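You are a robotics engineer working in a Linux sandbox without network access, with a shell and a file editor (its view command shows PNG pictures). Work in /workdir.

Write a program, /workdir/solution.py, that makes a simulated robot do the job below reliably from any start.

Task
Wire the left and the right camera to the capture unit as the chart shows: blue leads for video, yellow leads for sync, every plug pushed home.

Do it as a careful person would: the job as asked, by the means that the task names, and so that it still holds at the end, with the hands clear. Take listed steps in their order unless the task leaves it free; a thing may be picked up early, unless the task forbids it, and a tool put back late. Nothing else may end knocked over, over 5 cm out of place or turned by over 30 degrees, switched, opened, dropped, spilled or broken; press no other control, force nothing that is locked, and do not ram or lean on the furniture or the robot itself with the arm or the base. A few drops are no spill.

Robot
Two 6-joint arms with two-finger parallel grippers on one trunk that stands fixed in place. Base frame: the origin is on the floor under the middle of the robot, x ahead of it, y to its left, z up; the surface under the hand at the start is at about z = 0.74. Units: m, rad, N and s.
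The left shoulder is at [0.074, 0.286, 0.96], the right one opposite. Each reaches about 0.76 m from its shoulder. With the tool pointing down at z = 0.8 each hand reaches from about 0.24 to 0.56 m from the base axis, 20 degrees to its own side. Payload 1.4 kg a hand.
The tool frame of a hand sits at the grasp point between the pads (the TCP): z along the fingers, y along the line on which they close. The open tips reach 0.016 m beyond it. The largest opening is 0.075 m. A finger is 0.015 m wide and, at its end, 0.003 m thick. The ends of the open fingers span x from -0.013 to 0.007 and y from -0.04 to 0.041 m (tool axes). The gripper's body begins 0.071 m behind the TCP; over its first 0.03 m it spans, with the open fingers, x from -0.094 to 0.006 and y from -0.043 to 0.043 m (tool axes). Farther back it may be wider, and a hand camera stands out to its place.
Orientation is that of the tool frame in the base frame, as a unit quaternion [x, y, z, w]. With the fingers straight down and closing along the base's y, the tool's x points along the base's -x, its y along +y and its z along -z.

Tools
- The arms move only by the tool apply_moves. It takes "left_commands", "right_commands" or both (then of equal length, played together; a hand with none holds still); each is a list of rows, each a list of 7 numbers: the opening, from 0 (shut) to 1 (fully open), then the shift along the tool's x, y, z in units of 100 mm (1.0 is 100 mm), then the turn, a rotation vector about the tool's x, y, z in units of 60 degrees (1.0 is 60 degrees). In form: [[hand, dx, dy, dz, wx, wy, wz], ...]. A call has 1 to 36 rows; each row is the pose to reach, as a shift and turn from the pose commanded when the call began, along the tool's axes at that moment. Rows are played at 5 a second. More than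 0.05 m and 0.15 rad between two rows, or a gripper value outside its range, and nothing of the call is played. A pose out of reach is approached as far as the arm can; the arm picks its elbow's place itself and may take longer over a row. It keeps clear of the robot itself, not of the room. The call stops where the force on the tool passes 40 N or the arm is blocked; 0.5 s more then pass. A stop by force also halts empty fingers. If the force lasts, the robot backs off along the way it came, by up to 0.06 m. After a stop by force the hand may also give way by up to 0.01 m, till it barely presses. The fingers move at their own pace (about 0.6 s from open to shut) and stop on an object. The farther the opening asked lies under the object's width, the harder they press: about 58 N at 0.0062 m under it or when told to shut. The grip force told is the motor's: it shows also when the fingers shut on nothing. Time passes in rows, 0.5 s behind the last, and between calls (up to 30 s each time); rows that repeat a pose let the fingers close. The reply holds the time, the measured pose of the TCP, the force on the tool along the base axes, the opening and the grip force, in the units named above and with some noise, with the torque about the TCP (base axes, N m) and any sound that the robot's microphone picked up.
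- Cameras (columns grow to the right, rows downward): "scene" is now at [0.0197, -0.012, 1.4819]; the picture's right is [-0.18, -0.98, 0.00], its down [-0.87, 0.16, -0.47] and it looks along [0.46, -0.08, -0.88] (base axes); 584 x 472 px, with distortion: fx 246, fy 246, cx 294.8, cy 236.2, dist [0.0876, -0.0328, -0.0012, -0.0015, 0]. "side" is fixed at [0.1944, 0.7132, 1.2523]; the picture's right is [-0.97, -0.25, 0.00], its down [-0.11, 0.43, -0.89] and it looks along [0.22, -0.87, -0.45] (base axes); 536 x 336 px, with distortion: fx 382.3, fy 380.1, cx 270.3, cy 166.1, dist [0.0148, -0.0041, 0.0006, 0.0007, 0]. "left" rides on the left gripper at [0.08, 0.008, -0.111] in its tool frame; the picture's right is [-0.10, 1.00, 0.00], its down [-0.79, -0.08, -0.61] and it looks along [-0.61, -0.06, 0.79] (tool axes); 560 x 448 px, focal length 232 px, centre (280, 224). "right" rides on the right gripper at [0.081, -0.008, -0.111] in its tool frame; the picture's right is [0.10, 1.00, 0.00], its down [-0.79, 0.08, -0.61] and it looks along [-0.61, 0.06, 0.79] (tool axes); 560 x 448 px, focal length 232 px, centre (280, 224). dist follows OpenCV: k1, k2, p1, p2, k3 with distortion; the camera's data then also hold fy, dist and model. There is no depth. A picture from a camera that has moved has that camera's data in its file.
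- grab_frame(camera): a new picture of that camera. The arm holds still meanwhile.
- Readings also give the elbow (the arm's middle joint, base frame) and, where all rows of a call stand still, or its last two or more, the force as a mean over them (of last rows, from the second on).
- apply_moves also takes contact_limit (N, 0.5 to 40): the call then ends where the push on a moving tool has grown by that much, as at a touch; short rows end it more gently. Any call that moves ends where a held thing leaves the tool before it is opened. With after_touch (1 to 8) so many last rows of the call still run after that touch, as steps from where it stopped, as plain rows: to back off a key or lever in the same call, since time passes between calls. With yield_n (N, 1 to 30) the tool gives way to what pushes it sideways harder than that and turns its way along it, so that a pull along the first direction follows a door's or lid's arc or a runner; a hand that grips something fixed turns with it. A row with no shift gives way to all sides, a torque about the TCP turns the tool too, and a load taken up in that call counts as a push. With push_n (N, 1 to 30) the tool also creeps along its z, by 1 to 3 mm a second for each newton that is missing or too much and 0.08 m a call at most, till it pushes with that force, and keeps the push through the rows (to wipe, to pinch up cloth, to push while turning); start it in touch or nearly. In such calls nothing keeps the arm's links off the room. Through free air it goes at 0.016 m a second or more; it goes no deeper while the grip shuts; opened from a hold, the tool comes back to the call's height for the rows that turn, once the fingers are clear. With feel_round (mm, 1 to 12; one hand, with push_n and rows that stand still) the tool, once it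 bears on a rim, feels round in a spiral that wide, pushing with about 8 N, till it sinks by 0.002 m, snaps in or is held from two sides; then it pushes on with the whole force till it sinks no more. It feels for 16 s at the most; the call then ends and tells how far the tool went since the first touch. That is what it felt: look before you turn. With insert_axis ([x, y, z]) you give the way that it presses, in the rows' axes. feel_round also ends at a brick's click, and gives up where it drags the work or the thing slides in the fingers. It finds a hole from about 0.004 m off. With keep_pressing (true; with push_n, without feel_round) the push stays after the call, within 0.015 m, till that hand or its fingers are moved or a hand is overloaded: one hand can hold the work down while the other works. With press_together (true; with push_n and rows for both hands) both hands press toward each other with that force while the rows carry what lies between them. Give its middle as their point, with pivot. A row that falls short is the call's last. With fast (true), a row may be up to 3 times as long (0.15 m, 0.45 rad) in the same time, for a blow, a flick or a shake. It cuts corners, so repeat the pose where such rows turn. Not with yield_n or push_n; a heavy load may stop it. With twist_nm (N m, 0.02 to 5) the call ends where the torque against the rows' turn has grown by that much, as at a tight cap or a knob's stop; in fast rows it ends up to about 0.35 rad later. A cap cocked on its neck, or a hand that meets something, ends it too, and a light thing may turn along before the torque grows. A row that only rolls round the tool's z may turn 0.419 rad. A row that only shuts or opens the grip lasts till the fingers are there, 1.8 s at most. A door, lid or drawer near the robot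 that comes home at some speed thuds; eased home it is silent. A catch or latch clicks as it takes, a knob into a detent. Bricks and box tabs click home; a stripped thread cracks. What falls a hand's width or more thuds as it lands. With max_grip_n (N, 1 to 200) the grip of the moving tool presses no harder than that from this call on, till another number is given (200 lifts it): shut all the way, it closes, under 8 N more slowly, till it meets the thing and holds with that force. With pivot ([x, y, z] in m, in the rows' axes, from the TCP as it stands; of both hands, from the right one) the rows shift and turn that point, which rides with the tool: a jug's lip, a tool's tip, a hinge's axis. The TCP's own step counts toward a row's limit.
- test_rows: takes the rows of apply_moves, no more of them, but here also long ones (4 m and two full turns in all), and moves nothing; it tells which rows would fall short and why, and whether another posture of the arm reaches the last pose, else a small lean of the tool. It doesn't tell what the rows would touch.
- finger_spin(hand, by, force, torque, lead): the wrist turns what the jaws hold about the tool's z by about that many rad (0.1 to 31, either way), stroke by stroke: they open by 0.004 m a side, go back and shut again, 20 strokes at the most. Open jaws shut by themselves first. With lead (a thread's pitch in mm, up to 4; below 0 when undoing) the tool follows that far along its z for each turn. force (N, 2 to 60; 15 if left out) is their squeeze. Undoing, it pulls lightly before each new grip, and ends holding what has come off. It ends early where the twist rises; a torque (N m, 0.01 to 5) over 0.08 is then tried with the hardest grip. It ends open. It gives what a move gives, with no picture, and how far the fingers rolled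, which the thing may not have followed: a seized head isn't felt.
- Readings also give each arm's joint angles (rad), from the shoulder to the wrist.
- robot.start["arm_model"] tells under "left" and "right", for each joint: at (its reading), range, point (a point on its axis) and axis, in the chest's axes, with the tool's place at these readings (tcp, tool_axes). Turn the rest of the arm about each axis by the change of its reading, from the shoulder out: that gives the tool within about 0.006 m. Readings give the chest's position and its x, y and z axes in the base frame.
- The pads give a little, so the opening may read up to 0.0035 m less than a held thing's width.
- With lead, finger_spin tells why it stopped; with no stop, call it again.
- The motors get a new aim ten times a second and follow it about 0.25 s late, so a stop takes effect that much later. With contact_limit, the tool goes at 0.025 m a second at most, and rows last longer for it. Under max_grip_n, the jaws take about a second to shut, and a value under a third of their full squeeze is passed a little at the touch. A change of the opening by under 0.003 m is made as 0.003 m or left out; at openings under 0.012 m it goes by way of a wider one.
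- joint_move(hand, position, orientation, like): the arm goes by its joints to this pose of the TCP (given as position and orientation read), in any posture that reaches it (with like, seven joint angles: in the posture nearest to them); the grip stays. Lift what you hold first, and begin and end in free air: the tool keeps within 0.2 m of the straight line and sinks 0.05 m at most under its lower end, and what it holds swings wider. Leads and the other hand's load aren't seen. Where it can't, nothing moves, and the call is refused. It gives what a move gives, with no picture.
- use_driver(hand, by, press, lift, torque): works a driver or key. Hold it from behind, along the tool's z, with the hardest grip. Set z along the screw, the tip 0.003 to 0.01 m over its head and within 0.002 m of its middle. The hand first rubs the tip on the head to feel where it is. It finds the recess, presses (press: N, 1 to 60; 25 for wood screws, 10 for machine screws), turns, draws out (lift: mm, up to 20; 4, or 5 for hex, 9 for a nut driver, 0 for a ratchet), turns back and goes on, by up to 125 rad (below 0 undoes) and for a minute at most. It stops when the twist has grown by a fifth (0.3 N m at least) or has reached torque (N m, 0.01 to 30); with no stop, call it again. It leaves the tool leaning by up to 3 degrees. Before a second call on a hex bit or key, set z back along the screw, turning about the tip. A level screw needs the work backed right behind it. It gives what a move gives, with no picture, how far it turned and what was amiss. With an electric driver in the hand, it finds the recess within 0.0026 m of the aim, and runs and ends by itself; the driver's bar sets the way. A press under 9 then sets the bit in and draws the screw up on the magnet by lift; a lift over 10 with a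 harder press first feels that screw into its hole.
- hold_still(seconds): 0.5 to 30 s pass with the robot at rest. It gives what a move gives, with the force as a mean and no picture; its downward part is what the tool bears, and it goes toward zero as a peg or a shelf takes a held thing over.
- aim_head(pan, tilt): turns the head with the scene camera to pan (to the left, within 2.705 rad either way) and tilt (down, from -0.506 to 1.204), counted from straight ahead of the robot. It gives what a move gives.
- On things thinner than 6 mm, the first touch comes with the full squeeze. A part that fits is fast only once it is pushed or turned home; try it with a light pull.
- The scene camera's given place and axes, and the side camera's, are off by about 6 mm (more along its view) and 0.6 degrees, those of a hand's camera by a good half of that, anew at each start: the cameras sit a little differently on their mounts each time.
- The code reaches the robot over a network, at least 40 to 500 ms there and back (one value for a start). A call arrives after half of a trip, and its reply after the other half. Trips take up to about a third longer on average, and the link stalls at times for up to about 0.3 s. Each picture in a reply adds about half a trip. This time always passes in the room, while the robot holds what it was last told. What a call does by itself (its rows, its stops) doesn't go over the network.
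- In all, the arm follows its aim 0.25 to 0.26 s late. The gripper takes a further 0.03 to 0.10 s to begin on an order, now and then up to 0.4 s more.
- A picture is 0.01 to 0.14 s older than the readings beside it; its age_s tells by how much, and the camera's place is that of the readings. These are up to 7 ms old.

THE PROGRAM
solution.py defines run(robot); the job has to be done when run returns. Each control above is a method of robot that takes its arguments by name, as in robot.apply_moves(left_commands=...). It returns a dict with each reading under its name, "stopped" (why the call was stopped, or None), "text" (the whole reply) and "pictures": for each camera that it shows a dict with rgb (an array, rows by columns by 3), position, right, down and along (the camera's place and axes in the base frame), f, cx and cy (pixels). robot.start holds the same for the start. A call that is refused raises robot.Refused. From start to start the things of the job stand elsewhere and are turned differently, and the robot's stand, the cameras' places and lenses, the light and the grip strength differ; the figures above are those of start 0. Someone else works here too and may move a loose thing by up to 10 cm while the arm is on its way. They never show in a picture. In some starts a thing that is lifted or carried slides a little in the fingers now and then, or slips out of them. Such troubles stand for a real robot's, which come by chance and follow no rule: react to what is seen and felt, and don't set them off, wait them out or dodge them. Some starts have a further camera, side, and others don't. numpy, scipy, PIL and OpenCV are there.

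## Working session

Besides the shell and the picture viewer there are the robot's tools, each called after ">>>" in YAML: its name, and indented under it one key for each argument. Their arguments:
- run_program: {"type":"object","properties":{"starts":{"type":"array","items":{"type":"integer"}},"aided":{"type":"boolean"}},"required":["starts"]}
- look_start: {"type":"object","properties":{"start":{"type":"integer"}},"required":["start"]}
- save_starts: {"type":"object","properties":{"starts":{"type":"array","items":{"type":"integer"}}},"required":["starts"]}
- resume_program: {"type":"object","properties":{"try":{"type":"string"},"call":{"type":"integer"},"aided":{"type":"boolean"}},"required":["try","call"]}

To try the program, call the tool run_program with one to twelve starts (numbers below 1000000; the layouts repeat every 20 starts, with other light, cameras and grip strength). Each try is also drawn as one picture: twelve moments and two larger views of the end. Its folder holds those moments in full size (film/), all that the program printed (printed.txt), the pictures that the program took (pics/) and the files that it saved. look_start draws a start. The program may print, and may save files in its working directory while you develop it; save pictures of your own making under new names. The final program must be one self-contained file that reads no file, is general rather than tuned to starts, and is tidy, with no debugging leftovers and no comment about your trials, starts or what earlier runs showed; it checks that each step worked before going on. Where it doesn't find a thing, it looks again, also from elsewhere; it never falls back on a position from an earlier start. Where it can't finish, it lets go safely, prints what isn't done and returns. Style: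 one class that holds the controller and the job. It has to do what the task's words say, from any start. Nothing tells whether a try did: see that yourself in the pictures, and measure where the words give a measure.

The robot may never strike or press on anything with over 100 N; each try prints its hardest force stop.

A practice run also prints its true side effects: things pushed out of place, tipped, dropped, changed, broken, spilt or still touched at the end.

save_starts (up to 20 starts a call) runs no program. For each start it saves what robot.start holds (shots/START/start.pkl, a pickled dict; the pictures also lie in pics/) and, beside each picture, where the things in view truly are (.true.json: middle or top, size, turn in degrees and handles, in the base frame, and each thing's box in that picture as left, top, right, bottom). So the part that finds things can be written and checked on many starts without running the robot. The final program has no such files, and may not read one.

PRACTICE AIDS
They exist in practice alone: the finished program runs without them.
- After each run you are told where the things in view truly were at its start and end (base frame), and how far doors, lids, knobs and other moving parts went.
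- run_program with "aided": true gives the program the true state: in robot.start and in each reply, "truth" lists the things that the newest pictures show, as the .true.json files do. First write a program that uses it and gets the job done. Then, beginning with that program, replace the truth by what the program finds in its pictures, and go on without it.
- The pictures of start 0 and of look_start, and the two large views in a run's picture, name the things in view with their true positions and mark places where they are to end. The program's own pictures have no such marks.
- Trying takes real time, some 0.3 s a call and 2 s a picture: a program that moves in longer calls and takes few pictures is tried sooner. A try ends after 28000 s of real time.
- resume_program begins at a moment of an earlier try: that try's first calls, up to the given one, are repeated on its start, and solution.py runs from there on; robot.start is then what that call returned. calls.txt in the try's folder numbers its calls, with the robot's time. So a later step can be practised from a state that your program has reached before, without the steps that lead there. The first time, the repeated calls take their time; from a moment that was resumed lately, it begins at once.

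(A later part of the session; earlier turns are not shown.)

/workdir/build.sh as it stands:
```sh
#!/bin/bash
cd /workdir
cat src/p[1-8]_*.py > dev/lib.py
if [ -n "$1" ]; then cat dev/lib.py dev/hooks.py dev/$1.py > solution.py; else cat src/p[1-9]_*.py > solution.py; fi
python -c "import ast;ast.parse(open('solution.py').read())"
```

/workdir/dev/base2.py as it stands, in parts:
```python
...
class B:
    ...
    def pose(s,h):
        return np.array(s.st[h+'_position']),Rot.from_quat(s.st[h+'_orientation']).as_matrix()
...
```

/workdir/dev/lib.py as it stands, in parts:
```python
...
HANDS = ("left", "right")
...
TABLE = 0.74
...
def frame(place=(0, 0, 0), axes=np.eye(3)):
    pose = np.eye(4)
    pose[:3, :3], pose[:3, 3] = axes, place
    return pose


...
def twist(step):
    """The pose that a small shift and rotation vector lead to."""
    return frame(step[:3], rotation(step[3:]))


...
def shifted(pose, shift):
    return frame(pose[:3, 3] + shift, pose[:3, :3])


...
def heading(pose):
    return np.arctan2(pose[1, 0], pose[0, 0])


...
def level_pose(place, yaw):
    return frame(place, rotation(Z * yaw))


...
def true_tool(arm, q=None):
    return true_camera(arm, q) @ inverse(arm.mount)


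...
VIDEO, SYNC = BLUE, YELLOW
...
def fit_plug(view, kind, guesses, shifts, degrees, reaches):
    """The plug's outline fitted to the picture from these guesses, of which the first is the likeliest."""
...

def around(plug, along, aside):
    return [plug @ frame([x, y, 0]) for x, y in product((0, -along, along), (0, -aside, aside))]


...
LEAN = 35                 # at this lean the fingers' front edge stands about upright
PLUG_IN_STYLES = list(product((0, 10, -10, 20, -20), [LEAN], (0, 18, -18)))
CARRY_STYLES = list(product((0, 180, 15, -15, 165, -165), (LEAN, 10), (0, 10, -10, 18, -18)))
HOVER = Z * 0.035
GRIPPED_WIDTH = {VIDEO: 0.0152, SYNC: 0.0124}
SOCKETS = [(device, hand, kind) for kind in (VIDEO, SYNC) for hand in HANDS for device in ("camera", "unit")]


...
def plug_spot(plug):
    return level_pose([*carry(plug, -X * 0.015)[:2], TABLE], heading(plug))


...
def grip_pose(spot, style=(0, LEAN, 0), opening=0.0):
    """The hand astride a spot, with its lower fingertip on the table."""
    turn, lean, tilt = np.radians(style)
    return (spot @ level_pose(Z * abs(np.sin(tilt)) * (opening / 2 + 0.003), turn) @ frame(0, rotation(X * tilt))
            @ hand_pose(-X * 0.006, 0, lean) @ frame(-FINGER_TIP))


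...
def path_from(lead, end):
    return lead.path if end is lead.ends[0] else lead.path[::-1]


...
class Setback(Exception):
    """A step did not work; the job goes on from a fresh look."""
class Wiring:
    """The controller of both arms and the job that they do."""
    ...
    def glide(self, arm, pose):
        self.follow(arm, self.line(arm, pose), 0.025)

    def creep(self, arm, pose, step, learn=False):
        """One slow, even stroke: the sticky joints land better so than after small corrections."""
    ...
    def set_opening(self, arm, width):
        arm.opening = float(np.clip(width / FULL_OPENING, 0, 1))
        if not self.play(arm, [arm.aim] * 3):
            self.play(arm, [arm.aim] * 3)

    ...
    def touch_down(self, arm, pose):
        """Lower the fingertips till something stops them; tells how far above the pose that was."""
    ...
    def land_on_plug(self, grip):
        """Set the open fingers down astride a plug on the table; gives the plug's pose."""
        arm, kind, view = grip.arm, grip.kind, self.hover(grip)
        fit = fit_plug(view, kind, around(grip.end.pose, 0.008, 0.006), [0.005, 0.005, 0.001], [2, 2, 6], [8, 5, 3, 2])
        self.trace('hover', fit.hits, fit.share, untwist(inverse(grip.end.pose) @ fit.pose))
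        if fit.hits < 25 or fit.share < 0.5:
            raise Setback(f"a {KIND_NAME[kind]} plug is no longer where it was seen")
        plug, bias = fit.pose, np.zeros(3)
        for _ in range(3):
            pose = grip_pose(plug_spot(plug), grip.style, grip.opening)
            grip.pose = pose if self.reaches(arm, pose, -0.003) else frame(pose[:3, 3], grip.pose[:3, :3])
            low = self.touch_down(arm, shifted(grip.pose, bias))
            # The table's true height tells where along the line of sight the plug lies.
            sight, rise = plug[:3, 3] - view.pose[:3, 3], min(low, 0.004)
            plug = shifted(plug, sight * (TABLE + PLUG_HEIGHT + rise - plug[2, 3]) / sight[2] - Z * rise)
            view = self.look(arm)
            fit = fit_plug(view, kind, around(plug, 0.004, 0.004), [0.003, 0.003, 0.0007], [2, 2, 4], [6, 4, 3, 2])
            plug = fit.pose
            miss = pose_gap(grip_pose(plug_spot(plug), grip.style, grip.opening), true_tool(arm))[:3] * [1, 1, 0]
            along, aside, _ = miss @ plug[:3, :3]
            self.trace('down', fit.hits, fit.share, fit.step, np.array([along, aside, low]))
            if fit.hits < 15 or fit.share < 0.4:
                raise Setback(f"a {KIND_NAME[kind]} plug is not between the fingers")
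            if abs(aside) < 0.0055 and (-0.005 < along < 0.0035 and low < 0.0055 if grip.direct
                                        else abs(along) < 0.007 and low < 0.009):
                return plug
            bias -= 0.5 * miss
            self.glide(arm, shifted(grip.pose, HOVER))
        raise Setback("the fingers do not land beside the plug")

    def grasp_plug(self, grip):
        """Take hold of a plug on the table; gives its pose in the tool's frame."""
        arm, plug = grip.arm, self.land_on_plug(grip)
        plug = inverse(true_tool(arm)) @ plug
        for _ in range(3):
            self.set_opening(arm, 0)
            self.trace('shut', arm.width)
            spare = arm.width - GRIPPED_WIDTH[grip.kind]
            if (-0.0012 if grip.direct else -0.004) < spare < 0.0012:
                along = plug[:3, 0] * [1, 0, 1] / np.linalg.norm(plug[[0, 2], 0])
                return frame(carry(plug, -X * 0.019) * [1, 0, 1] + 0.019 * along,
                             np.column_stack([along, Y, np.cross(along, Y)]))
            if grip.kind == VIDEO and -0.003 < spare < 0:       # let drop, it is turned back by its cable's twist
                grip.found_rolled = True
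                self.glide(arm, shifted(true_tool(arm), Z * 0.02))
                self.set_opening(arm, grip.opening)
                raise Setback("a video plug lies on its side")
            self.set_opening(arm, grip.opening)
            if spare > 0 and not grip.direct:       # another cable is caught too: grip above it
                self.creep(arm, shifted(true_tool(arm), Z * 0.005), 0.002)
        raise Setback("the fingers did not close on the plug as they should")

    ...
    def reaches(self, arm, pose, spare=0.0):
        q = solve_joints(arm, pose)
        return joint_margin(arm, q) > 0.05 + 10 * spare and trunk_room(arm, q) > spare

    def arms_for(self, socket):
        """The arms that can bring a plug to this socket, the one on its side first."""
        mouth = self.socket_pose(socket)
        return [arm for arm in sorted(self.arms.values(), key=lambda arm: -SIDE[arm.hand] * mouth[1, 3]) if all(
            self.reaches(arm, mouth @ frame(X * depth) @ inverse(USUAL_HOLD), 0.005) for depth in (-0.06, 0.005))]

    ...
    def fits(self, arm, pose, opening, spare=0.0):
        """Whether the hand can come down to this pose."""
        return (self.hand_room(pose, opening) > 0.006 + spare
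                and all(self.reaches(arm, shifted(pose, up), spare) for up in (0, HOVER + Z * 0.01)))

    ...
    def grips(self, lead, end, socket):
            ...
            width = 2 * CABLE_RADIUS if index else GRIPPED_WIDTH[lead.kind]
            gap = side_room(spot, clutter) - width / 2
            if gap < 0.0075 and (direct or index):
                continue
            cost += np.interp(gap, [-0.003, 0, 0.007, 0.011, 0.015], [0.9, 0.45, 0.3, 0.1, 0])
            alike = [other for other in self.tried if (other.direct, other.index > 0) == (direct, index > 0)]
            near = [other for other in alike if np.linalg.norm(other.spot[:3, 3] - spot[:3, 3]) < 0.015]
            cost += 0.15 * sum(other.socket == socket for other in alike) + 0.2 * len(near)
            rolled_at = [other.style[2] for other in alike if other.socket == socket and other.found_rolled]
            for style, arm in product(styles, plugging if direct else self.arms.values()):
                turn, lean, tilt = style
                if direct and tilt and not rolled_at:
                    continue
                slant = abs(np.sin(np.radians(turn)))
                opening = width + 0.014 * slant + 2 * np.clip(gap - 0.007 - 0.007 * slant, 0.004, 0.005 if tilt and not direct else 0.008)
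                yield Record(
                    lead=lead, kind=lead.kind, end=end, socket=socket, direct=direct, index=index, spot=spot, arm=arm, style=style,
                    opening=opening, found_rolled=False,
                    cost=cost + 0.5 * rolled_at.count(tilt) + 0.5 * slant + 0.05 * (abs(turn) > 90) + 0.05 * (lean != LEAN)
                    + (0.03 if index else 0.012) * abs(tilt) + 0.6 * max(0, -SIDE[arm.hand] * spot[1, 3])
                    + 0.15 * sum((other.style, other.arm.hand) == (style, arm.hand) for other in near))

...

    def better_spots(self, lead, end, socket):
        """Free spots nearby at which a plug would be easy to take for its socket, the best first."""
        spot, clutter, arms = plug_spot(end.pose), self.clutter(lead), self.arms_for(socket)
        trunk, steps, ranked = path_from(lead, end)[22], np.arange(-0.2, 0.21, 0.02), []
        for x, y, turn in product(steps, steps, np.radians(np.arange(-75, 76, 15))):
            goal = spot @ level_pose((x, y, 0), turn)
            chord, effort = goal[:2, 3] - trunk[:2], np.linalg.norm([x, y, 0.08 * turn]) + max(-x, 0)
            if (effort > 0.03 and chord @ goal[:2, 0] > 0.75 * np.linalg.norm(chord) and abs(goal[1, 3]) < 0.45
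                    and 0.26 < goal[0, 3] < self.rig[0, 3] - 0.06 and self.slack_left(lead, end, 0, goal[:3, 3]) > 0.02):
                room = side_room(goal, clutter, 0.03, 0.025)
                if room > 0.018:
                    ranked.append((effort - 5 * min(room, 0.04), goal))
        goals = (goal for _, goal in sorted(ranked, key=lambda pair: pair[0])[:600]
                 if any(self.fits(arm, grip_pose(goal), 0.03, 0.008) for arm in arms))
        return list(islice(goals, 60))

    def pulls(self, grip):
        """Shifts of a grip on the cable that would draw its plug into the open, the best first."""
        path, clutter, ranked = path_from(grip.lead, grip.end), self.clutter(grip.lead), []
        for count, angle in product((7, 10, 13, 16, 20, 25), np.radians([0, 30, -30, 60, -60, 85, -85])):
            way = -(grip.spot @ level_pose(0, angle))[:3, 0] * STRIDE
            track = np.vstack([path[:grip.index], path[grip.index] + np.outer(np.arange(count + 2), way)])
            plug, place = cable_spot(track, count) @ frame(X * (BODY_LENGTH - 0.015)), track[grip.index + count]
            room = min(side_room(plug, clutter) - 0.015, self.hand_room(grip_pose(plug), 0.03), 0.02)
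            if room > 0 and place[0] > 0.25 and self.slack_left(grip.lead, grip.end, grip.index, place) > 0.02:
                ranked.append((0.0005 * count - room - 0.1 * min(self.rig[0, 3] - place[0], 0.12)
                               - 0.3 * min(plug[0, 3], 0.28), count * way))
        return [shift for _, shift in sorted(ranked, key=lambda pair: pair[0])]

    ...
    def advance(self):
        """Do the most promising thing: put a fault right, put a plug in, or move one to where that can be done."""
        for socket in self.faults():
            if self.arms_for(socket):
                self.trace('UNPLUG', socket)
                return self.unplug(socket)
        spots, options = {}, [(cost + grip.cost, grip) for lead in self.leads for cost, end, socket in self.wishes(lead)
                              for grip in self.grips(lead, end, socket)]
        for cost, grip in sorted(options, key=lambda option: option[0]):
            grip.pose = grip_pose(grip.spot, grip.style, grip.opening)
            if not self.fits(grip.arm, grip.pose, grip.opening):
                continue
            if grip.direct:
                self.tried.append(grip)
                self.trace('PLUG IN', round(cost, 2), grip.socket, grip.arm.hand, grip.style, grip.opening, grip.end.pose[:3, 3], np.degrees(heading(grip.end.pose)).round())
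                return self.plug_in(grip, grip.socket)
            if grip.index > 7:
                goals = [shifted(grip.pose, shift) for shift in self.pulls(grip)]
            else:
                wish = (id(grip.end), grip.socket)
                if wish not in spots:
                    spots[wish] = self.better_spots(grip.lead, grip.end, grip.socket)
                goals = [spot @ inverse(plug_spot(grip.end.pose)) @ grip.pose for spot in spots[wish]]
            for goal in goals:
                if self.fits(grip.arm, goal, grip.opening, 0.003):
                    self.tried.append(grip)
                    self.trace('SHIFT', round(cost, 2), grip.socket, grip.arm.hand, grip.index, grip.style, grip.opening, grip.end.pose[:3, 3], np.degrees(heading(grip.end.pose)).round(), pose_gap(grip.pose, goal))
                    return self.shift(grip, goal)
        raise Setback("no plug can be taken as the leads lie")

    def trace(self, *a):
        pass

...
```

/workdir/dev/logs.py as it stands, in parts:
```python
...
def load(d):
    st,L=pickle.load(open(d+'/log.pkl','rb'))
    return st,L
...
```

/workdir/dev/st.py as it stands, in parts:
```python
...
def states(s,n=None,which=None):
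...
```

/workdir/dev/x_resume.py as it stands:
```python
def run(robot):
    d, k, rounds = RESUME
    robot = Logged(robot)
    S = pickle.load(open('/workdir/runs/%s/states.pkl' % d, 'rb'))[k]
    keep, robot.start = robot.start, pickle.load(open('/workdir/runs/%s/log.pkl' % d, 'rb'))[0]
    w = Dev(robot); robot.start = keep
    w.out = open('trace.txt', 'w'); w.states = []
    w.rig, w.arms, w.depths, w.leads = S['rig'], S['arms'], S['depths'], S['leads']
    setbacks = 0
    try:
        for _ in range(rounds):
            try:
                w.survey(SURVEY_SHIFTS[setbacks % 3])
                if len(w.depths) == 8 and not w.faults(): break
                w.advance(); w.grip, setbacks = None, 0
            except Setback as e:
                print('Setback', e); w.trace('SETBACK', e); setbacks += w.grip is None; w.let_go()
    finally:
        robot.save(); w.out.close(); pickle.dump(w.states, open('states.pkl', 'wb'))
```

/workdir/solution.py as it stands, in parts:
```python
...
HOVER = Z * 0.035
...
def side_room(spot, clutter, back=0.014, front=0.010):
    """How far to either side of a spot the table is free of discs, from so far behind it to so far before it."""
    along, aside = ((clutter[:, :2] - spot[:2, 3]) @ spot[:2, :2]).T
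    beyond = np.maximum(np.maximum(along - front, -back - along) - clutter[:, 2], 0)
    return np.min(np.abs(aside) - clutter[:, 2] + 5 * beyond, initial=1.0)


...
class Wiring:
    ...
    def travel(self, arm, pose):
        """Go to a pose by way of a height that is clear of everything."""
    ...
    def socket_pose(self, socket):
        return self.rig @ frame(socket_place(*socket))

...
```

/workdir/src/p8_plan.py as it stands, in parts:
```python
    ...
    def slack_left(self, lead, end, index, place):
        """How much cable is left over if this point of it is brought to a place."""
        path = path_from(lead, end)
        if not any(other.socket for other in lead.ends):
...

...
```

```bash
cd /workdir; cp -r src dev/src_backup_0410; python - <<'EOF'
import re
def sub(path, old, new):
    s = open(path).read()
    assert s.count(old) == 1, (path, old, s.count(old))
    open(path, 'w').write(s.replace(old, new))

sub('src/p5_grips.py', "PLUG_IN_STYLES = list(product((0, 10, -10, 20, -20), [LEAN], (0, 18, -18)))",
    "PLUG_IN_STYLES = [(turn, LEAN, 0) for turn in (0, 10, -10, 20, -20)]")
sub('src/p5_grips.py', "GRIPPED_WIDTH = {VIDEO: 0.0152, SYNC: 0.0124}\n",
    "GRIPPED_WIDTH = {VIDEO: 0.0152, SYNC: 0.0124}\nEDGEWISE_WIDTH = 0.0131   # of a video plug that lies on its side\n")

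sub('src/p3_leads.py', '''def around(plug, along, aside):
    return [plug @ frame([x, y, 0]) for x, y in product((0, -along, along), (0, -aside, aside))]
''', '''def fit_lying_plug(view, kind, plug, doubt, reaches):
    """Fit a plug that lies on the table about here: flat, or else rolled onto an edge by a twist in its cable."""
    places = [plug @ frame([x, y, 0]) for x, y in product((0, -1.5 * doubt, 1.5 * doubt), (0, -1.2 * doubt, 1.2 * doubt))]
    leeway = [doubt, doubt, 0.0005 + 0.1 * doubt], [2, 2, 1000 * doubt + 1], reaches
    fit = fit_plug(view, kind, places, *leeway)
    if kind == VIDEO and fit.share < 0.6:
        rolled = [place @ twist([0, 0, 0.003, roll, 0, 0]) for place in places for roll in (-0.8, 0.8)]
        fit = max(fit, fit_plug(view, kind, rolled, *leeway), key=lambda fit: fit.hits * fit.share)
        fit.pose = level_pose([*fit.pose[:2, 3], plug[2, 3]], heading(fit.pose))
    return fit
''')
sub('src/p7_handling.py', "fit_plug(view, kind, around(grip.end.pose, 0.008, 0.006), [0.005, 0.005, 0.001], [2, 2, 6], [8, 5, 3, 2])",
    "fit_lying_plug(view, kind, grip.end.pose, 0.005, [8, 5, 3, 2])")
sub('src/p7_handling.py', "fit_plug(view, kind, around(plug, 0.004, 0.004), [0.003, 0.003, 0.0007], [2, 2, 4], [6, 4, 3, 2])",
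    "fit_lying_plug(view, kind, plug, 0.003, [6, 4, 3, 2])")
sub('src/p7_handling.py', '''            self.trace('shut', arm.width)
            spare = arm.width - GRIPPED_WIDTH[grip.kind]
''', '''            self.trace('shut', arm.width)
            if grip.direct and grip.kind == VIDEO and abs(arm.width - EDGEWISE_WIDTH) < 0.001:
                self.turn_over(grip)
            spare = arm.width - GRIPPED_WIDTH[grip.kind]
''')
sub('src/p7_handling.py', '''            if grip.kind == VIDEO and -0.003 < spare < 0:       # let drop, it is turned back by its cable's twist
                grip.found_rolled = True
                self.glide(arm, shifted(true_tool(arm), Z * 0.02))
                self.set_opening(arm, grip.opening)
                raise Setback("a video plug lies on its side")
''', '')
sub('src/p7_handling.py', '''    def grasp_plug(self, grip):
''', '''    def turn_over(self, grip):
        """A twisted cable has rolled the held plug on its side: let it lie again, and scoop it up with the hand rolled too."""
        arm, opening = grip.arm, 0.026
        for tilt in (50, -50):
            style = (grip.style[0], LEAN, tilt)
            for spot in self.better_spots(grip.lead, grip.end, [arm], style)[:1]:
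                self.glide(arm, shifted(true_tool(arm), Z * 0.022))
                grip.pose = grip_pose(spot, style, opening)
                self.glide(arm, shifted(grip.pose, Z * 0.022))
                self.creep(arm, shifted(grip.pose, Z * 0.002), 0.004)
                self.set_opening(arm, opening)
                self.touch_down(arm, grip.pose)
                self.creep(arm, shifted(true_tool(arm), spot[:3, 1] * np.sign(tilt) * 0.015), 0.003)
                self.set_opening(arm, 0)
                self.trace('turned', tilt, spot[:3, 3], np.degrees(heading(spot)).round(), arm.width)
                if abs(arm.width - GRIPPED_WIDTH[VIDEO]) < 0.0012:
                    return self.glide(arm, shifted(true_tool(arm), Z * 0.022))
        raise Setback("a video plug lies on its side")

    def grasp_plug(self, grip):
''')
sub('src/p8_plan.py', '''            rolled_at = [other.style[2] for other in alike if other.socket == socket and other.found_rolled]
''', '')
sub('src/p8_plan.py', '''                if direct and tilt and not rolled_at:
                    continue
''', '')
sub('src/p8_plan.py', "0.005 if tilt and not direct else 0.008", "0.005 if tilt else 0.008")
sub('src/p8_plan.py', "opening=opening, found_rolled=False,", "opening=opening,")
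sub('src/p8_plan.py', "cost=cost + 0.5 * rolled_at.count(tilt) + 0.5 * slant", "cost=cost + 0.5 * slant")
sub('src/p8_plan.py', '''    def better_spots(self, lead, end, socket):
        """Free spots nearby at which a plug would be easy to take for its socket, the best first."""
        spot, clutter, arms = plug_spot(end.pose), self.clutter(lead), self.arms_for(socket)
''', '''    def better_spots(self, lead, end, arms, style=(0, LEAN, 0)):
        """Free spots nearby at which one of these arms could take a plug with ease, the best first."""
        spot, clutter = plug_spot(end.pose), self.clutter(lead)
''')
sub('src/p8_plan.py', "self.fits(arm, grip_pose(goal), 0.03, 0.008)", "self.fits(arm, grip_pose(goal, style, 0.03), 0.03, 0.008)")
sub('src/p8_plan.py', "self.better_spots(grip.lead, grip.end, grip.socket)", "self.better_spots(grip.lead, grip.end, self.arms_for(grip.socket))")
EOF
./build.sh x_resume; echo "RESUME = ('015_start19', 3, 2)" >> solution.py
cat > dev/t22.py <<'EOF'
import pickle, time
from lib import *
S = pickle.load(open('/workdir/runs/015_start19/states.pkl', 'rb'))[3]
w = Wiring.__new__(Wiring); w.rig, w.arms, w.depths, w.leads, w.tried = S['rig'], S['arms'], S['depths'], S['leads'], []
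print(w.rig[:3,3], w.depths)
for L in w.leads:
    for e in L.ends:
        if L.kind == VIDEO and not e.socket:
            print(e.pose[:3,3], np.degrees(heading(e.pose)))
            for hand in HANDS:
              for tilt in (50, -50, 45, -45):
                t=time.time(); s = w.better_spots(L, e, [w.arms[hand]], (0, LEAN, tilt))
                print('  ', hand, tilt, len(s), [(p[:2,3].round(3), np.degrees(heading(p)).round()) for p in s[:1]], round(time.time()-t,1))
EOF
cd dev; python t22.py
```

```text
[0.48717758 0.07933497 0.74      ] {('camera', 'right', 0): np.float64(-0.0001765609995688644), ('camera', 'left', 1): np.float64(-0.0004430836448490738)}
[ 0.2045366  -0.19192331  0.747     ] -96.0
   left 50 60 [(array([ 0.306, -0.187]), np.float64(-66.0))] 1.6
   left -50 60 [(array([ 0.266, -0.183]), np.float64(-81.0))] 1.1
   left 45 60 [(array([ 0.306, -0.187]), np.float64(-66.0))] 1.4
   left -45 60 [(array([ 0.266, -0.183]), np.float64(-81.0))] 1.0
   right 50 60 [(array([ 0.365, -0.194]), np.float64(-66.0))] 2.4
   right -50 60 [(array([ 0.301, -0.227]), np.float64(-36.0))] 1.9
   right 45 60 [(array([ 0.325, -0.19 ]), np.float64(-66.0))] 2.1
   right -45 60 [(array([ 0.286, -0.185]), np.float64(-36.0))] 1.5
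[0.2594634  0.32592331 0.747     ] 84.0
   left 50 60 [(array([0.28 , 0.329]), np.float64(69.0))] 0.9
   left -50 39 [(array([0.423, 0.354]), np.float64(84.0))] 2.4
   left 45 60 [(array([0.28 , 0.329]), np.float64(69.0))] 0.8
   left -45 59 [(array([0.423, 0.354]), np.float64(84.0))] 2.3
   right 50 60 [(array([0.278, 0.309]), np.float64(54.0))] 2.5
   right -50 25 [(array([0.318, 0.305]), np.float64(84.0))] 4.0
   right 45 60 [(array([0.278, 0.309]), np.float64(54.0))] 2.7
   right -45 32 [(array([0.318, 0.305]), np.float64(84.0))] 3.9
[0.4274634  0.21192331 0.747     ] 84.0
   left 50 0 [] 0.9
   left -50 8 [(array([0.426, 0.197]), np.float64(54.0))] 1.3
   left 45 0 [] 0.9
   left -45 14 [(array([0.426, 0.197]), np.float64(54.0))] 1.3
   right 50 10 [(array([0.307, 0.21 ]), np.float64(69.0))] 2.0
   right -50 60 [(array([0.426, 0.197]), np.float64(54.0))] 0.6
   right 45 15 [(array([0.307, 0.21 ]), np.float64(69.0))] 2.1
   right -45 60 [(array([0.426, 0.197]), np.float64(54.0))] 0.6
```

```bash
cd /workdir/dev; cat > t23.py <<'EOF'
import pickle, time
from lib import *
S = pickle.load(open('/workdir/runs/015_start19/states.pkl', 'rb'))[3]
w = Wiring.__new__(Wiring); w.rig, w.arms, w.depths, w.leads, w.tried = S['rig'], S['arms'], S['depths'], S['leads'], []
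arm = w.arms['left']
for tilt in (50, -50):
    print('tilt', tilt)
    for x in np.arange(0.44, 0.27, -0.04):
        row = []
        for y in np.arange(0.4, -0.21, -0.1):
            row.append(''.join('#' if w.reaches(arm, grip_pose(level_pose((x, y, TABLE), np.radians(a)), (0, LEAN, tilt), 0.026), 0.003) else '.' for a in range(90, -91, -15)))
        print('%.2f' % x, ' '.join(row))
EOF
python t23.py
```

```text
tilt 50
0.44 ..##########. ...#######.## ....######### ......####### .......###### ........##### ..........###
0.40 ..######..#.. ...######...# ....######... .....######## .......###### ........##### ..........###
0.36 .######...... ..#######.... ....######... .....#######. .......###### ........##### ..........###
0.32 #####........ .####........ ...##........ ..........##. ..........##. ..........### ..........###
0.28 ####......... ####......... ..##......... ............. ............. ............. .............
tilt -50
0.44 #########.... ##.#######... .##########.. ..#########.. ..#########.. ...########.. ...#######...
0.40 ...######.... #...######... .##..######.. ..##########. ...#########. ...#########. ...########..
0.36 ...######.... ....#######.. ......######. ...#..######. ...#########. ...#########. ....#######..
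0.32 ........##... ........####. ........##### ........##### ........##### .......###### .......#####.
0.28 .........##.. .........#### .........#### .........#### .........#### .........#### .........###.
```

```bash
cd /workdir; cat > dev/sub.py <<'EOF'
def sub(path, old, new):
    path = '/workdir/src/' + path
    s = open(path).read()
    assert s.count(old) == 1, (path, old, s.count(old))
    open(path, 'w').write(s.replace(old, new))
EOF
cd dev; python - <<'EOF'
from sub import sub
sub('p8_plan.py', '''    def better_spots(self, lead, end, arms, style=(0, LEAN, 0)):
        """Free spots nearby at which one of these arms could take a plug with ease, the best first."""
        spot, clutter = plug_spot(end.pose), self.clutter(lead)
''', '''    def rolling_spot(self, grip, style):
        """The freest spot before a plug's socket at which the hand can stand in this style, or None."""
        mouth, clutter, ranked = self.socket_pose(grip.socket), self.clutter(grip.lead), []
        for x, y, turn in product(np.arange(-0.2, -0.05, 0.02), np.arange(-0.14, 0.15, 0.02), np.radians(np.arange(-60, 61, 15))):
            spot = mouth @ level_pose((x, y, TABLE - mouth[2, 3]), turn)
            if self.slack_left(grip.lead, grip.end, 0, spot[:3, 3]) > 0.02:
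                ranked.append((np.linalg.norm([x, y, 0.1 * turn]) - 10 * min(side_room(spot, clutter, 0.03, 0.025), 0.04), spot))
        return next((spot for _, spot in sorted(ranked, key=lambda pair: pair[0])
                     if self.fits(grip.arm, grip_pose(spot, style, 0.04), 0.04, 0.003)), None)

    def better_spots(self, lead, end, socket):
        """Free spots nearby at which a plug would be easy to take for its socket, the best first."""
        spot, clutter, arms = plug_spot(end.pose), self.clutter(lead), self.arms_for(socket)
''')
sub('p8_plan.py', "self.fits(arm, grip_pose(goal, style, 0.03), 0.03, 0.008)", "self.fits(arm, grip_pose(goal), 0.03, 0.008)")
sub('p8_plan.py', "self.better_spots(grip.lead, grip.end, self.arms_for(grip.socket))", "self.better_spots(grip.lead, grip.end, grip.socket)")
s = open('/workdir/src/p7_handling.py').read()
a, b = s.index("        for tilt in (50, -50):"), s.index('        raise Setback("a video plug lies on its side")')
s = s[:a] + '''        for tilt in (50, -50):
            style = (grip.style[0], LEAN, tilt)
            spot = self.rolling_spot(grip, style)
            if spot is None:
                continue
            pose = grip_pose(spot, style, opening)
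            self.travel(arm, shifted(pose, HOVER))
            grip.pose = pose
            self.creep(arm, shifted(pose, Z * 0.002), 0.004)
            self.set_opening(arm, opening)
            self.touch_down(arm, pose)
            self.creep(arm, shifted(true_tool(arm), spot[:3, 1] * np.sign(tilt) * 0.015), 0.003)
            self.set_opening(arm, 0)
            self.trace('turned', tilt, spot[:3, 3], np.degrees(heading(spot)).round(), arm.width)
            if abs(arm.width - GRIPPED_WIDTH[VIDEO]) < 0.0012:
                return
            if abs(arm.width - EDGEWISE_WIDTH) > 0.001:
                break
''' + s[b:]
open('/workdir/src/p7_handling.py', 'w').write(s)
EOF
cd ..; ./build.sh x_resume; echo "RESUME = ('015_start19', 3, 2)" >> solution.py; grep -E "SURVEY|PLUG IN|SHIFT|SETBACK|UNPLUG" runs/015_start19/trace.txt | head -20
```

```text
26 SURVEY 0 0 c6 byinf pp | 0 c15 byinf pp | 1 c23 by30 pp | 1 c19 by30 pp []
26 PLUG IN 0.31 ('camera', 'left', 1) left (0, 35, 0) 0.0284 [406. 472. 747.] 90.0
56 SURVEY 1 0 c7 byinf pp | 0 c15 byinf pp | 1 c33 by24 pS | 1 c18 by24 pp [-0.5]
56 PLUG IN 0.39 ('camera', 'right', 0) right (10, 35, 0) 0.0336 [ 374.5 -299.9  747. ] -96.0
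85 SURVEY 2 0 c7 byinf pp | 0 c20 byinf pS | 1 c21 by18 pp | 1 c24 by18 pS [-0.3 -0.5]
85 SHIFT 0.12 ('unit', 'right', 0) left 0 (0, 35, -10) 0.0252 [464.9 189.7 747. ] 78.0 [-35.   27.9   0.    0.    0.    0. ]
106 SURVEY 3 0 c7 by74 pp | 0 c20 by74 pS | 1 c20 by19 pp | 1 c26 by19 pS [-0.2 -0.4]
106 PLUG IN -0.7 ('unit', 'right', 0) left (0, 35, 0) 0.0312 [427.5 211.9 747. ] 84.0
118 SETBACK the fingers did not close on the plug as they should
129 SURVEY 4 0 c7 byinf pp | 0 c19 byinf pS | 1 c21 by18 pp | 1 c25 by18 pS [-0.4 -0.6]
129 PLUG IN -0.26 ('unit', 'right', 0) left (-10, 35, 0) 0.0336 [430.9 211.7 747. ] 78.0
141 SETBACK the fingers did not close on the plug as they should
152 SURVEY 5 0 c7 byinf pp | 0 c20 byinf pS | 1 c20 by19 pp | 1 c25 by19 pS [-0.4 -0.5]
152 PLUG IN 0.09 ('unit', 'right', 0) left (10, 35, 0) 0.0336 [436.3 213.3 747. ] 72.0
164 SETBACK the fingers did not close on the plug as they should
175 SURVEY 6 0 c7 by63 pp | 0 c20 by63 pS | 1 c20 by19 pp | 1 c25 by19 pS [-0.2 -0.5]
175 PLUG IN -0.05 ('unit', 'right', 0) left (0, 35, 0) 0.0312 [446.9 211.7 747. ] 78.0
203 SURVEY 7 0 c6 by62 pp | 0 c19 by62 SS | 1 c39 by4 pH | 1 c24 by4 pS [-0.2 -0.1 -0.4]
203 SHIFT 1.12 ('unit', 'left', 1) right 0 (0, 35, 18) 0.0204 [494.2 -77.3 747. ] -54.0 [-60.3 -19.1   0.    0.    0.    0. ]
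225 SURVEY 8 0 c7 by62 pp | 0 c19 by62 SS | 1 c36 by5 pH | 1 c21 by5 pS [-0.2 -0.1 -0.5]
```

>>> resume_program:
  try: "015_start19"
  call: 106
  aided: true

```text
start 19: the program ran to its end; ended at 359 s after 53 calls; force stops 0; side effects: none; picture: runs/021_start19/film.png
truly, at the start (base frame, m): video lead middle [0.231, 0.068, 0.743]; video plug middle [0.249, 0.316, 0.747], turned -4.0 degrees; video plug middle [0.213, -0.18, 0.747], turned 176.0 degrees; sync lead middle [0.416, 0.203, 0.743]; sync plug middle [0.391, 0.462, 0.747], turned 1.0 degrees; sync plug middle [0.49, -0.045, 0.747], turned -155.0 degrees; video lead middle [0.401, -0.033, 0.743]; video plug middle [0.431, 0.213, 0.747], turned -14.0 degrees; video plug middle [0.386, -0.28, 0.747], turned 177.0 degrees; sync lead middle [0.377, 0.122, 0.743]; sync plug middle [0.345, 0.381, 0.747], turned 7.0 degrees; sync plug middle [0.414, -0.136, 0.747], turned -168.0 degrees
truly, at the end (base frame, m): video lead middle [0.231, 0.068, 0.743]; video plug middle [0.249, 0.316, 0.747], turned -4.0 degrees; video plug middle [0.213, -0.18, 0.747], turned 176.0 degrees; sync lead middle [0.388, 0.159, 0.757]; sync plug middle [0.473, 0.312, 0.8], turned -90.0 degrees; sync plug middle [0.488, -0.059, 0.747], turned -147.0 degrees; video lead middle [0.371, 0.011, 0.766]; video plug middle [0.473, 0.116, 0.795], turned -90.0 degrees; video plug middle [0.472, -0.132, 0.8], turned -90.0 degrees; sync lead middle [0.357, 0.116, 0.744]; sync plug middle [0.347, 0.376, 0.747], turned 6.0 degrees; sync plug middle [0.401, -0.135, 0.747], turned -161.0 degrees; wiring chart middle [0.745, 0.118, 0.873], turned -89.0 degrees
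Setback a video plug lies on its side
```

```bash
cd /workdir; cat runs/021_start19/trace.txt
```

```text
8 SURVEY 0 0 c7 by74 pp | 0 c21 by74 pS | 1 c21 by18 pp | 1 c26 by18 pS [-0.3 -0.5]
8 PLUG IN -0.7 ('unit', 'right', 0) left (0, 35, 0) 0.0312 [427.5 211.9 747. ] 84.0
12 hover 38 0.6129 [ 11.6   2.4  -2.1  14.9 -71.7  -9.3]
13 touch 0.003 [ 0.5 -3.7  1.  -3.   0.1 -1.9] [-1.1 -3.3  6.8]
14 down 39 0.6094 [  1.8  -4.5  -2.8  10.2 -86.8   7.2] [-3.8  0.   1. ]
15 shut 0.0131
20 touch 0.003 [ 1.8 -0.8  1.3 -5.1 -7.7  0.5] [-3.   3.6  6.1]
22 turned 50 [429.9 167.2 740. ] -2.0 0.0
22 SETBACK a video plug lies on its side
33 SURVEY 1 0 c7 byinf pp | 0 c23 byinf pS | 1 c31 by12 pp | 1 c25 by12 pS [-0.3 -0.5]
33 PLUG IN -0.55 ('unit', 'right', 0) left (0, 35, 0) 0.0312 [409.7 258.8 747. ] 66.0
37 hover 51 0.8226 [ -0.1   1.5   0.7 -77.2  60.   14.2]
38 touch 0.003 [-0.9  0.1  1.   3.4 -1.4 -5.3] [-1.5 -0.8  7.8]
39 down 50 0.8475 [  0.4  -0.4  -0.9 -30.  -16.8  -7.4] [-0.   1.1  1. ]
40 shut 0.015
42 held 48 0.8276 [ 0.1  0.2 -1.1  2.1 36.6  1.5] [ 0.1  0.2 -2.1  2.2 83.5  1.4] [10.]
43 feel 0.008 [2.9] [-6.   1.7  1.1]
44 face [2.3]
47 held 50 0.8772 [ 0.1 -0.1 -0.2  8.5 13.1 -3.6] [-2.1  0.2 -1.5 10.6 96.6 -2.5] [8.3]
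48 stroke [0.  0.5] [ 1.8 -0.1 -0.   3.9  5.5 -2.6]
49 push 8 [ 7.  -0.2 -0.3  2.5  3.  -2.1] False
50 push 20 [12.8  0.1 -0.1  3.4  0.6 -0.7] True
```

View /workdir/runs/021_start19/film.png

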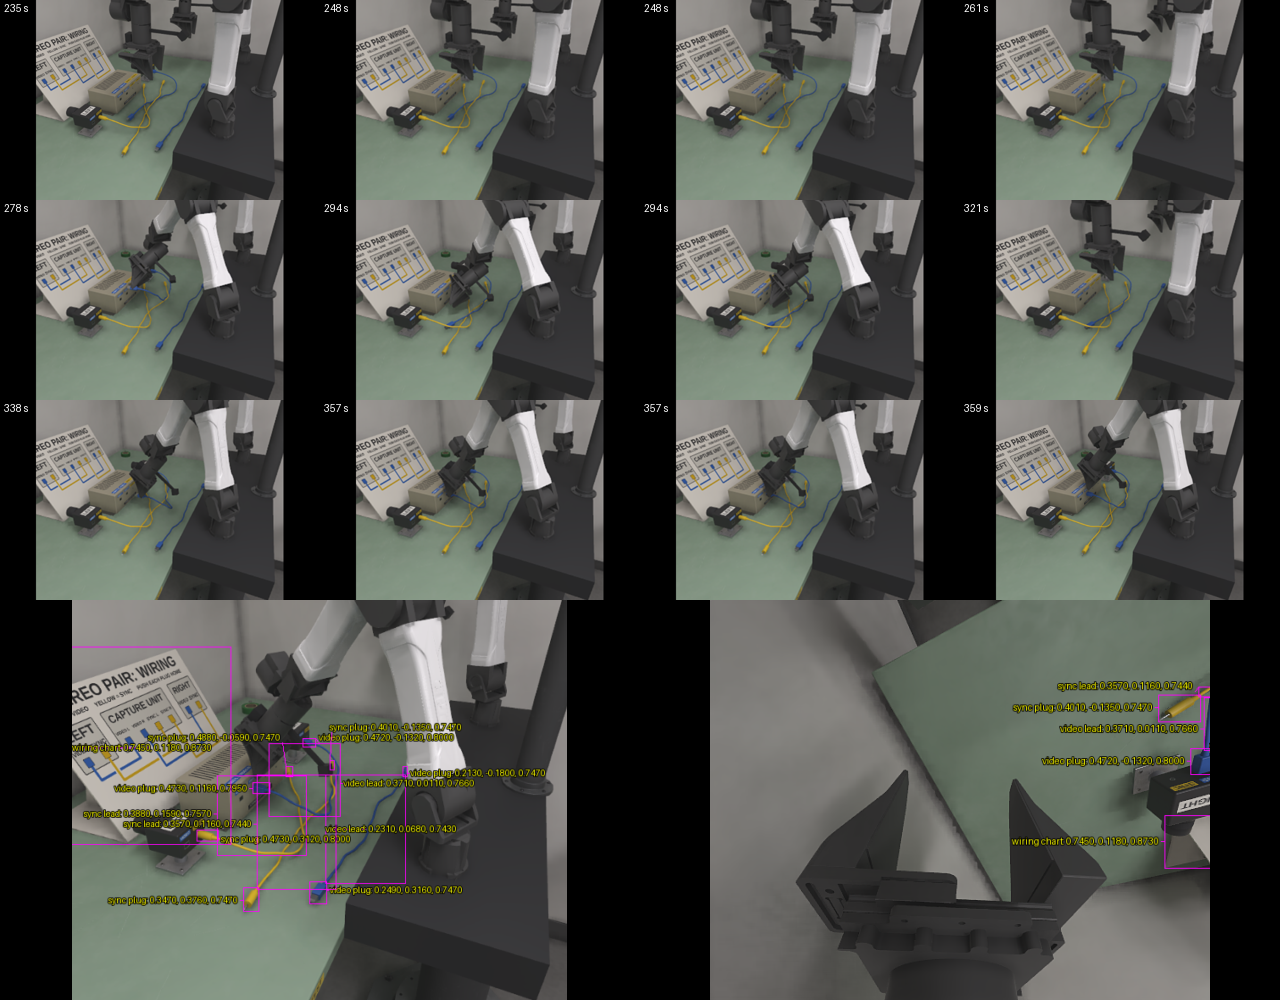

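```bash
cd /workdir/dev; python - <<'EOF'
from sub import sub
s = open('/workdir/src/p8_plan.py').read()
a, b = s.index("    def rolling_spot("), s.index('    def pulls(')
s = s[:a] + '''    def better_spots(self, lead, end, arms, style=(0, LEAN, 0), straightness=0.75):
        """Free spots nearby at which one of these arms could take a plug with ease, the best first."""
        spot, clutter = plug_spot(end.pose), self.clutter(lead)
        trunk, steps, ranked = path_from(lead, end)[22], np.arange(-0.2, 0.21, 0.02), []
        for x, y, turn in product(steps, steps, np.radians(np.arange(-75, 76, 15))):
            goal = spot @ level_pose((x, y, 0), turn)
            chord, effort = goal[:2, 3] - trunk[:2], np.linalg.norm([x, y, 0.08 * turn]) + max(-x, 0)
            if (effort > 0.03 and chord @ goal[:2, 0] > straightness * np.linalg.norm(chord) and abs(goal[1, 3]) < 0.45
                    and 0.26 < goal[0, 3] < self.rig[0, 3] - 0.06 and self.slack_left(lead, end, 0, goal[:3, 3]) > 0.02):
                room = side_room(goal, clutter, 0.03, 0.025)
                if room > 0.018:
                    ranked.append((effort - 5 * min(room, 0.04), goal))
        goals = (goal for _, goal in sorted(ranked, key=lambda pair: pair[0])[:600]
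                 if any(self.fits(arm, grip_pose(goal, style, 0.03), 0.03, 0.008) for arm in arms))
        return list(islice(goals, 60))

''' + s[b:]
open('/workdir/src/p8_plan.py', 'w').write(s)
sub('p8_plan.py', "self.better_spots(grip.lead, grip.end, grip.socket)", "self.better_spots(grip.lead, grip.end, self.arms_for(grip.socket))")
EOF
cd ..; ./build.sh x_resume; cd dev; sed -i 's/(0, LEAN, tilt))/(0, LEAN, tilt), 0)/; s/(50, -50, 45, -45)/(50, -50)/' t22.py; python t22.py; cat > t24.py <<'EOF'
import pickle, time, glob
from lib import *
# how often is there a rolling spot, for every direct video grip made in the logged runs
n = ok = both = 0
for d in sorted(glob.glob('/workdir/runs/01[45]_start*')):
    states = pickle.load(open(d + '/states.pkl', 'rb'))
    lines = [l for l in open(d + '/trace.txt') if 'PLUG IN' in l]
    for S in states:
        l = [l for l in lines if int(l.split()[0]) == S['call']]
        if not l or ", 0) " not in l[0].split("'")[4][:5]: continue
        hand = l[0].split(') ')[1].split()[0]
        p = np.array(l[0].split('[')[1].split(']')[0].split(), float) / 1000
        w = Wiring.__new__(Wiring); w.rig, w.arms, w.depths, w.leads, w.tried = S['rig'], S['arms'], S['depths'], S['leads'], []
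        L, e = min(((L, e) for L in w.leads for e in L.ends), key=lambda q: np.linalg.norm(q[1].pose[:3, 3] - p))
        if not any(x.socket for x in L.ends): continue
        r = []
        for tilt in (50, -50):
            s = w.better_spots(L, e, [w.arms[hand]], (0, LEAN, tilt), 0)
            r.append((s[0][:2, 3].round(2).tolist(), np.degrees(heading(s[0])).round()) if s else None)
        print(d[-8:], hand, p[:2].round(2), np.degrees(heading(e.pose)).round(), r)
EOF
python t24.py
```

```text
[0.48717758 0.07933497 0.74      ] {('camera', 'right', 0): np.float64(-0.0001765609995688644), ('camera', 'left', 1): np.float64(-0.0004430836448490738)}
[ 0.2045366  -0.19192331  0.747     ] -96.0
   left 50 60 [(array([ 0.306, -0.187]), np.float64(-66.0))] 1.6
   left -50 60 [(array([ 0.266, -0.183]), np.float64(-81.0))] 1.5
   right 50 33 [(array([ 0.365, -0.194]), np.float64(-66.0))] 3.0
   right -50 60 [(array([ 0.281, -0.225]), np.float64(-36.0))] 2.1
[0.2594634  0.32592331 0.747     ] 84.0
   left 50 60 [(array([0.28 , 0.329]), np.float64(69.0))] 1.2
   left -50 47 [(array([0.423, 0.354]), np.float64(84.0))] 3.2
   right 50 60 [(array([0.278, 0.309]), np.float64(54.0))] 4.5
   right -50 60 [(array([0.318, 0.305]), np.float64(84.0))] 5.4
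[0.4274634  0.21192331 0.747     ] 84.0
   left 50 16 [(array([0.426, 0.197]), np.float64(9.0))] 2.2
   left -50 22 [(array([0.426, 0.197]), np.float64(54.0))] 2.5
   right 50 60 [(array([0.426, 0.197]), np.float64(9.0))] 1.6
   right -50 60 [(array([0.426, 0.197]), np.float64(54.0))] 1.0
4_start0 right [ 0.31 -0.26] -78.0 [([0.4, -0.22], np.float64(-78.0)), ([0.3, -0.24], np.float64(-48.0))]
4_start1 right [ 0.45 -0.09] -60.0 [([0.36, -0.06], np.float64(-30.0)), None]
4_start1 left [ 0.44 -0.09] -60.0 [([0.43, -0.11], np.float64(-30.0)), ([0.36, -0.06], np.float64(-15.0))]
4_start1 right [0.25 0.2 ] 96.0 [([0.27, 0.19], np.float64(66.0)), ([0.43, 0.21], np.float64(96.0))]
4_start5 left [0.43 0.26] 60.0 [([0.44, 0.24], np.float64(15.0)), ([0.45, 0.26], np.float64(45.0))]
4_start5 left [ 0.27 -0.03] -96.0 [([0.31, -0.02], np.float64(-81.0)), ([0.31, -0.02], np.float64(-81.0))]
4_start8 left [0.37 0.19] 78.0 [([0.39, 0.17], np.float64(18.0)), ([0.39, 0.19], np.float64(63.0))]
4_start8 left [ 0.27 -0.06] -90.0 [([0.27, -0.05], np.float64(-150.0)), ([0.27, -0.03], np.float64(-90.0))]
5_start0 right [ 0.31 -0.26] -78.0 [([0.39, -0.25], np.float64(-78.0)), ([0.33, -0.26], np.float64(-33.0))]
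5_start0 left [ 0.28 -0.13] -72.0 [([0.37, -0.08], np.float64(-87.0)), ([0.27, -0.16], np.float64(-42.0))]
5_start0 right [0.26 0.06] 84.0 [([0.36, 0.03], np.float64(24.0)), ([0.36, 0.03], np.float64(84.0))]
_start13 left [0.34 0.16] 78.0 [([0.35, 0.13], np.float64(18.0)), ([0.35, 0.13], np.float64(3.0))]
_start13 left [ 0.27 -0.04] -78.0 [([0.37, -0.1], np.float64(-78.0)), ([0.27, -0.0], np.float64(-78.0))]
_start17 left [0.53 0.06] 60.0 [None, ([0.38, 0.04], np.float64(45.0))]
_start17 left [ 0.29 -0.25] -96.0 [([0.44, -0.25], np.float64(-81.0)), ([0.28, -0.21], np.float64(-81.0))]
_start19 left [0.43 0.21] 84.0 [([0.43, 0.2], np.float64(9.0)), ([0.43, 0.2], np.float64(54.0))]
_start19 left [0.43 0.21] 78.0 [([0.41, 0.22], np.float64(3.0)), ([0.42, 0.24], np.float64(78.0))]
_start19 left [0.44 0.21] 72.0 [([0.42, 0.22], np.float64(12.0)), ([0.43, 0.24], np.float64(72.0))]
_start19 left [0.45 0.21] 78.0 [([0.42, 0.2], np.float64(3.0)), ([0.42, 0.2], np.float64(18.0))]
_start19 left [ 0.28 -0.04] -84.0 [([0.38, -0.01], np.float64(-84.0)), ([0.28, -0.0], np.float64(-84.0))]
5_start2 left [ 0.35 -0.06] -72.0 [([0.37, -0.06], np.float64(-87.0)), ([0.34, -0.02], np.float64(-72.0))]
5_start2 left [ 0.38 -0.07] -72.0 [([0.4, -0.07], np.float64(-87.0)), ([0.37, -0.06], np.float64(-42.0))]
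5_start2 left [ 0.38 -0.07] -72.0 [([0.4, -0.06], np.float64(-87.0)), ([0.33, -0.06], np.float64(-72.0))]
5_start2 right [0.24 0.24] 96.0 [([0.26, 0.21], np.float64(81.0)), ([0.42, 0.25], np.float64(96.0))]
5_start3 right [ 0.32 -0.24] -78.0 [([0.4, -0.25], np.float64(-78.0)), ([0.34, -0.24], np.float64(-48.0))]
5_start3 right [0.35 0.05] 78.0 [([0.37, 0.03], np.float64(18.0)), ([0.39, 0.03], np.float64(78.0))]
```

```bash
cd /workdir/dev; python - <<'EOF'
s = open('/workdir/src/p7_handling.py').read()
a, b = s.index("    def turn_over("), s.index('    def grasp_plug(')
s = s[:a] + '''    def turn_over(self, grip):
        """The held plug lay on its side: roll the hand, either way in turn, let the plug settle, and scoop it up."""
        arm, opening = grip.arm, 0.026
        sense = (-1) ** sum(other.direct and other.socket == grip.socket for other in self.tried)
        for tilt in (50 * sense, -50 * sense):
            style = (grip.style[0], LEAN, tilt)
            for spot in self.better_spots(grip.lead, grip.end, [arm], style, straightness=0)[:1]:
                pose = grip_pose(spot, style, opening)
                self.travel(arm, shifted(pose, HOVER))
                grip.pose = pose
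                self.creep(arm, shifted(pose, Z * 0.002), 0.004)
                self.set_opening(arm, opening)
                self.touch_down(arm, pose)
                self.creep(arm, shifted(true_tool(arm), spot[:3, 1] * np.sign(tilt) * 0.015), 0.003)
                self.set_opening(arm, 0)
                self.trace('turned', tilt, spot[:3, 3], np.degrees(heading(spot)).round(), arm.width)
                return

''' + s[b:]
open('/workdir/src/p7_handling.py', 'w').write(s)
EOF
cd ..; ./build.sh x_resume; echo "RESUME = ('015_start19', 3, 4)" >> solution.py; sed -i 's/if len(w.depths) == 8 and not w.faults(): break/if len(w.depths) > len(S["depths"]): break/' solution.py
```

```text
(no output)
```

>>> resume_program:
  try: "015_start19"
  call: 106
  aided: true

```text
start 19: the program ran to its end; ended at 487 s after 110 calls; force stops 0; side effects: none; picture: runs/022_start19/film.png
truly, at the start (base frame, m): video lead middle [0.231, 0.068, 0.743]; video plug middle [0.249, 0.316, 0.747], turned -4.0 degrees; video plug middle [0.213, -0.18, 0.747], turned 176.0 degrees; sync lead middle [0.416, 0.203, 0.743]; sync plug middle [0.391, 0.462, 0.747], turned 1.0 degrees; sync plug middle [0.49, -0.045, 0.747], turned -155.0 degrees; video lead middle [0.401, -0.033, 0.743]; video plug middle [0.431, 0.213, 0.747], turned -14.0 degrees; video plug middle [0.386, -0.28, 0.747], turned 177.0 degrees; sync lead middle [0.377, 0.122, 0.743]; sync plug middle [0.345, 0.381, 0.747], turned 7.0 degrees; sync plug middle [0.414, -0.136, 0.747], turned -168.0 degrees
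truly, at the end (base frame, m): video lead middle [0.231, 0.068, 0.743]; video plug middle [0.249, 0.316, 0.747], turned -4.0 degrees; video plug middle [0.213, -0.18, 0.747], turned 176.0 degrees; sync lead middle [0.387, 0.157, 0.757]; sync plug middle [0.473, 0.312, 0.8], turned -90.0 degrees; sync plug middle [0.489, -0.06, 0.747], turned -146.0 degrees; video lead middle [0.372, 0.013, 0.765]; video plug middle [0.473, 0.116, 0.795], turned -90.0 degrees; video plug middle [0.472, -0.132, 0.8], turned -90.0 degrees; sync lead middle [0.36, 0.111, 0.744]; sync plug middle [0.349, 0.371, 0.747], turned 4.0 degrees; sync plug middle [0.414, -0.137, 0.747], turned -158.0 degrees; wiring chart middle [0.745, 0.118, 0.873], turned -89.0 degrees
Setback the fingers did not close on the plug as they should
Setback the fingers did not close on the plug as they should
```

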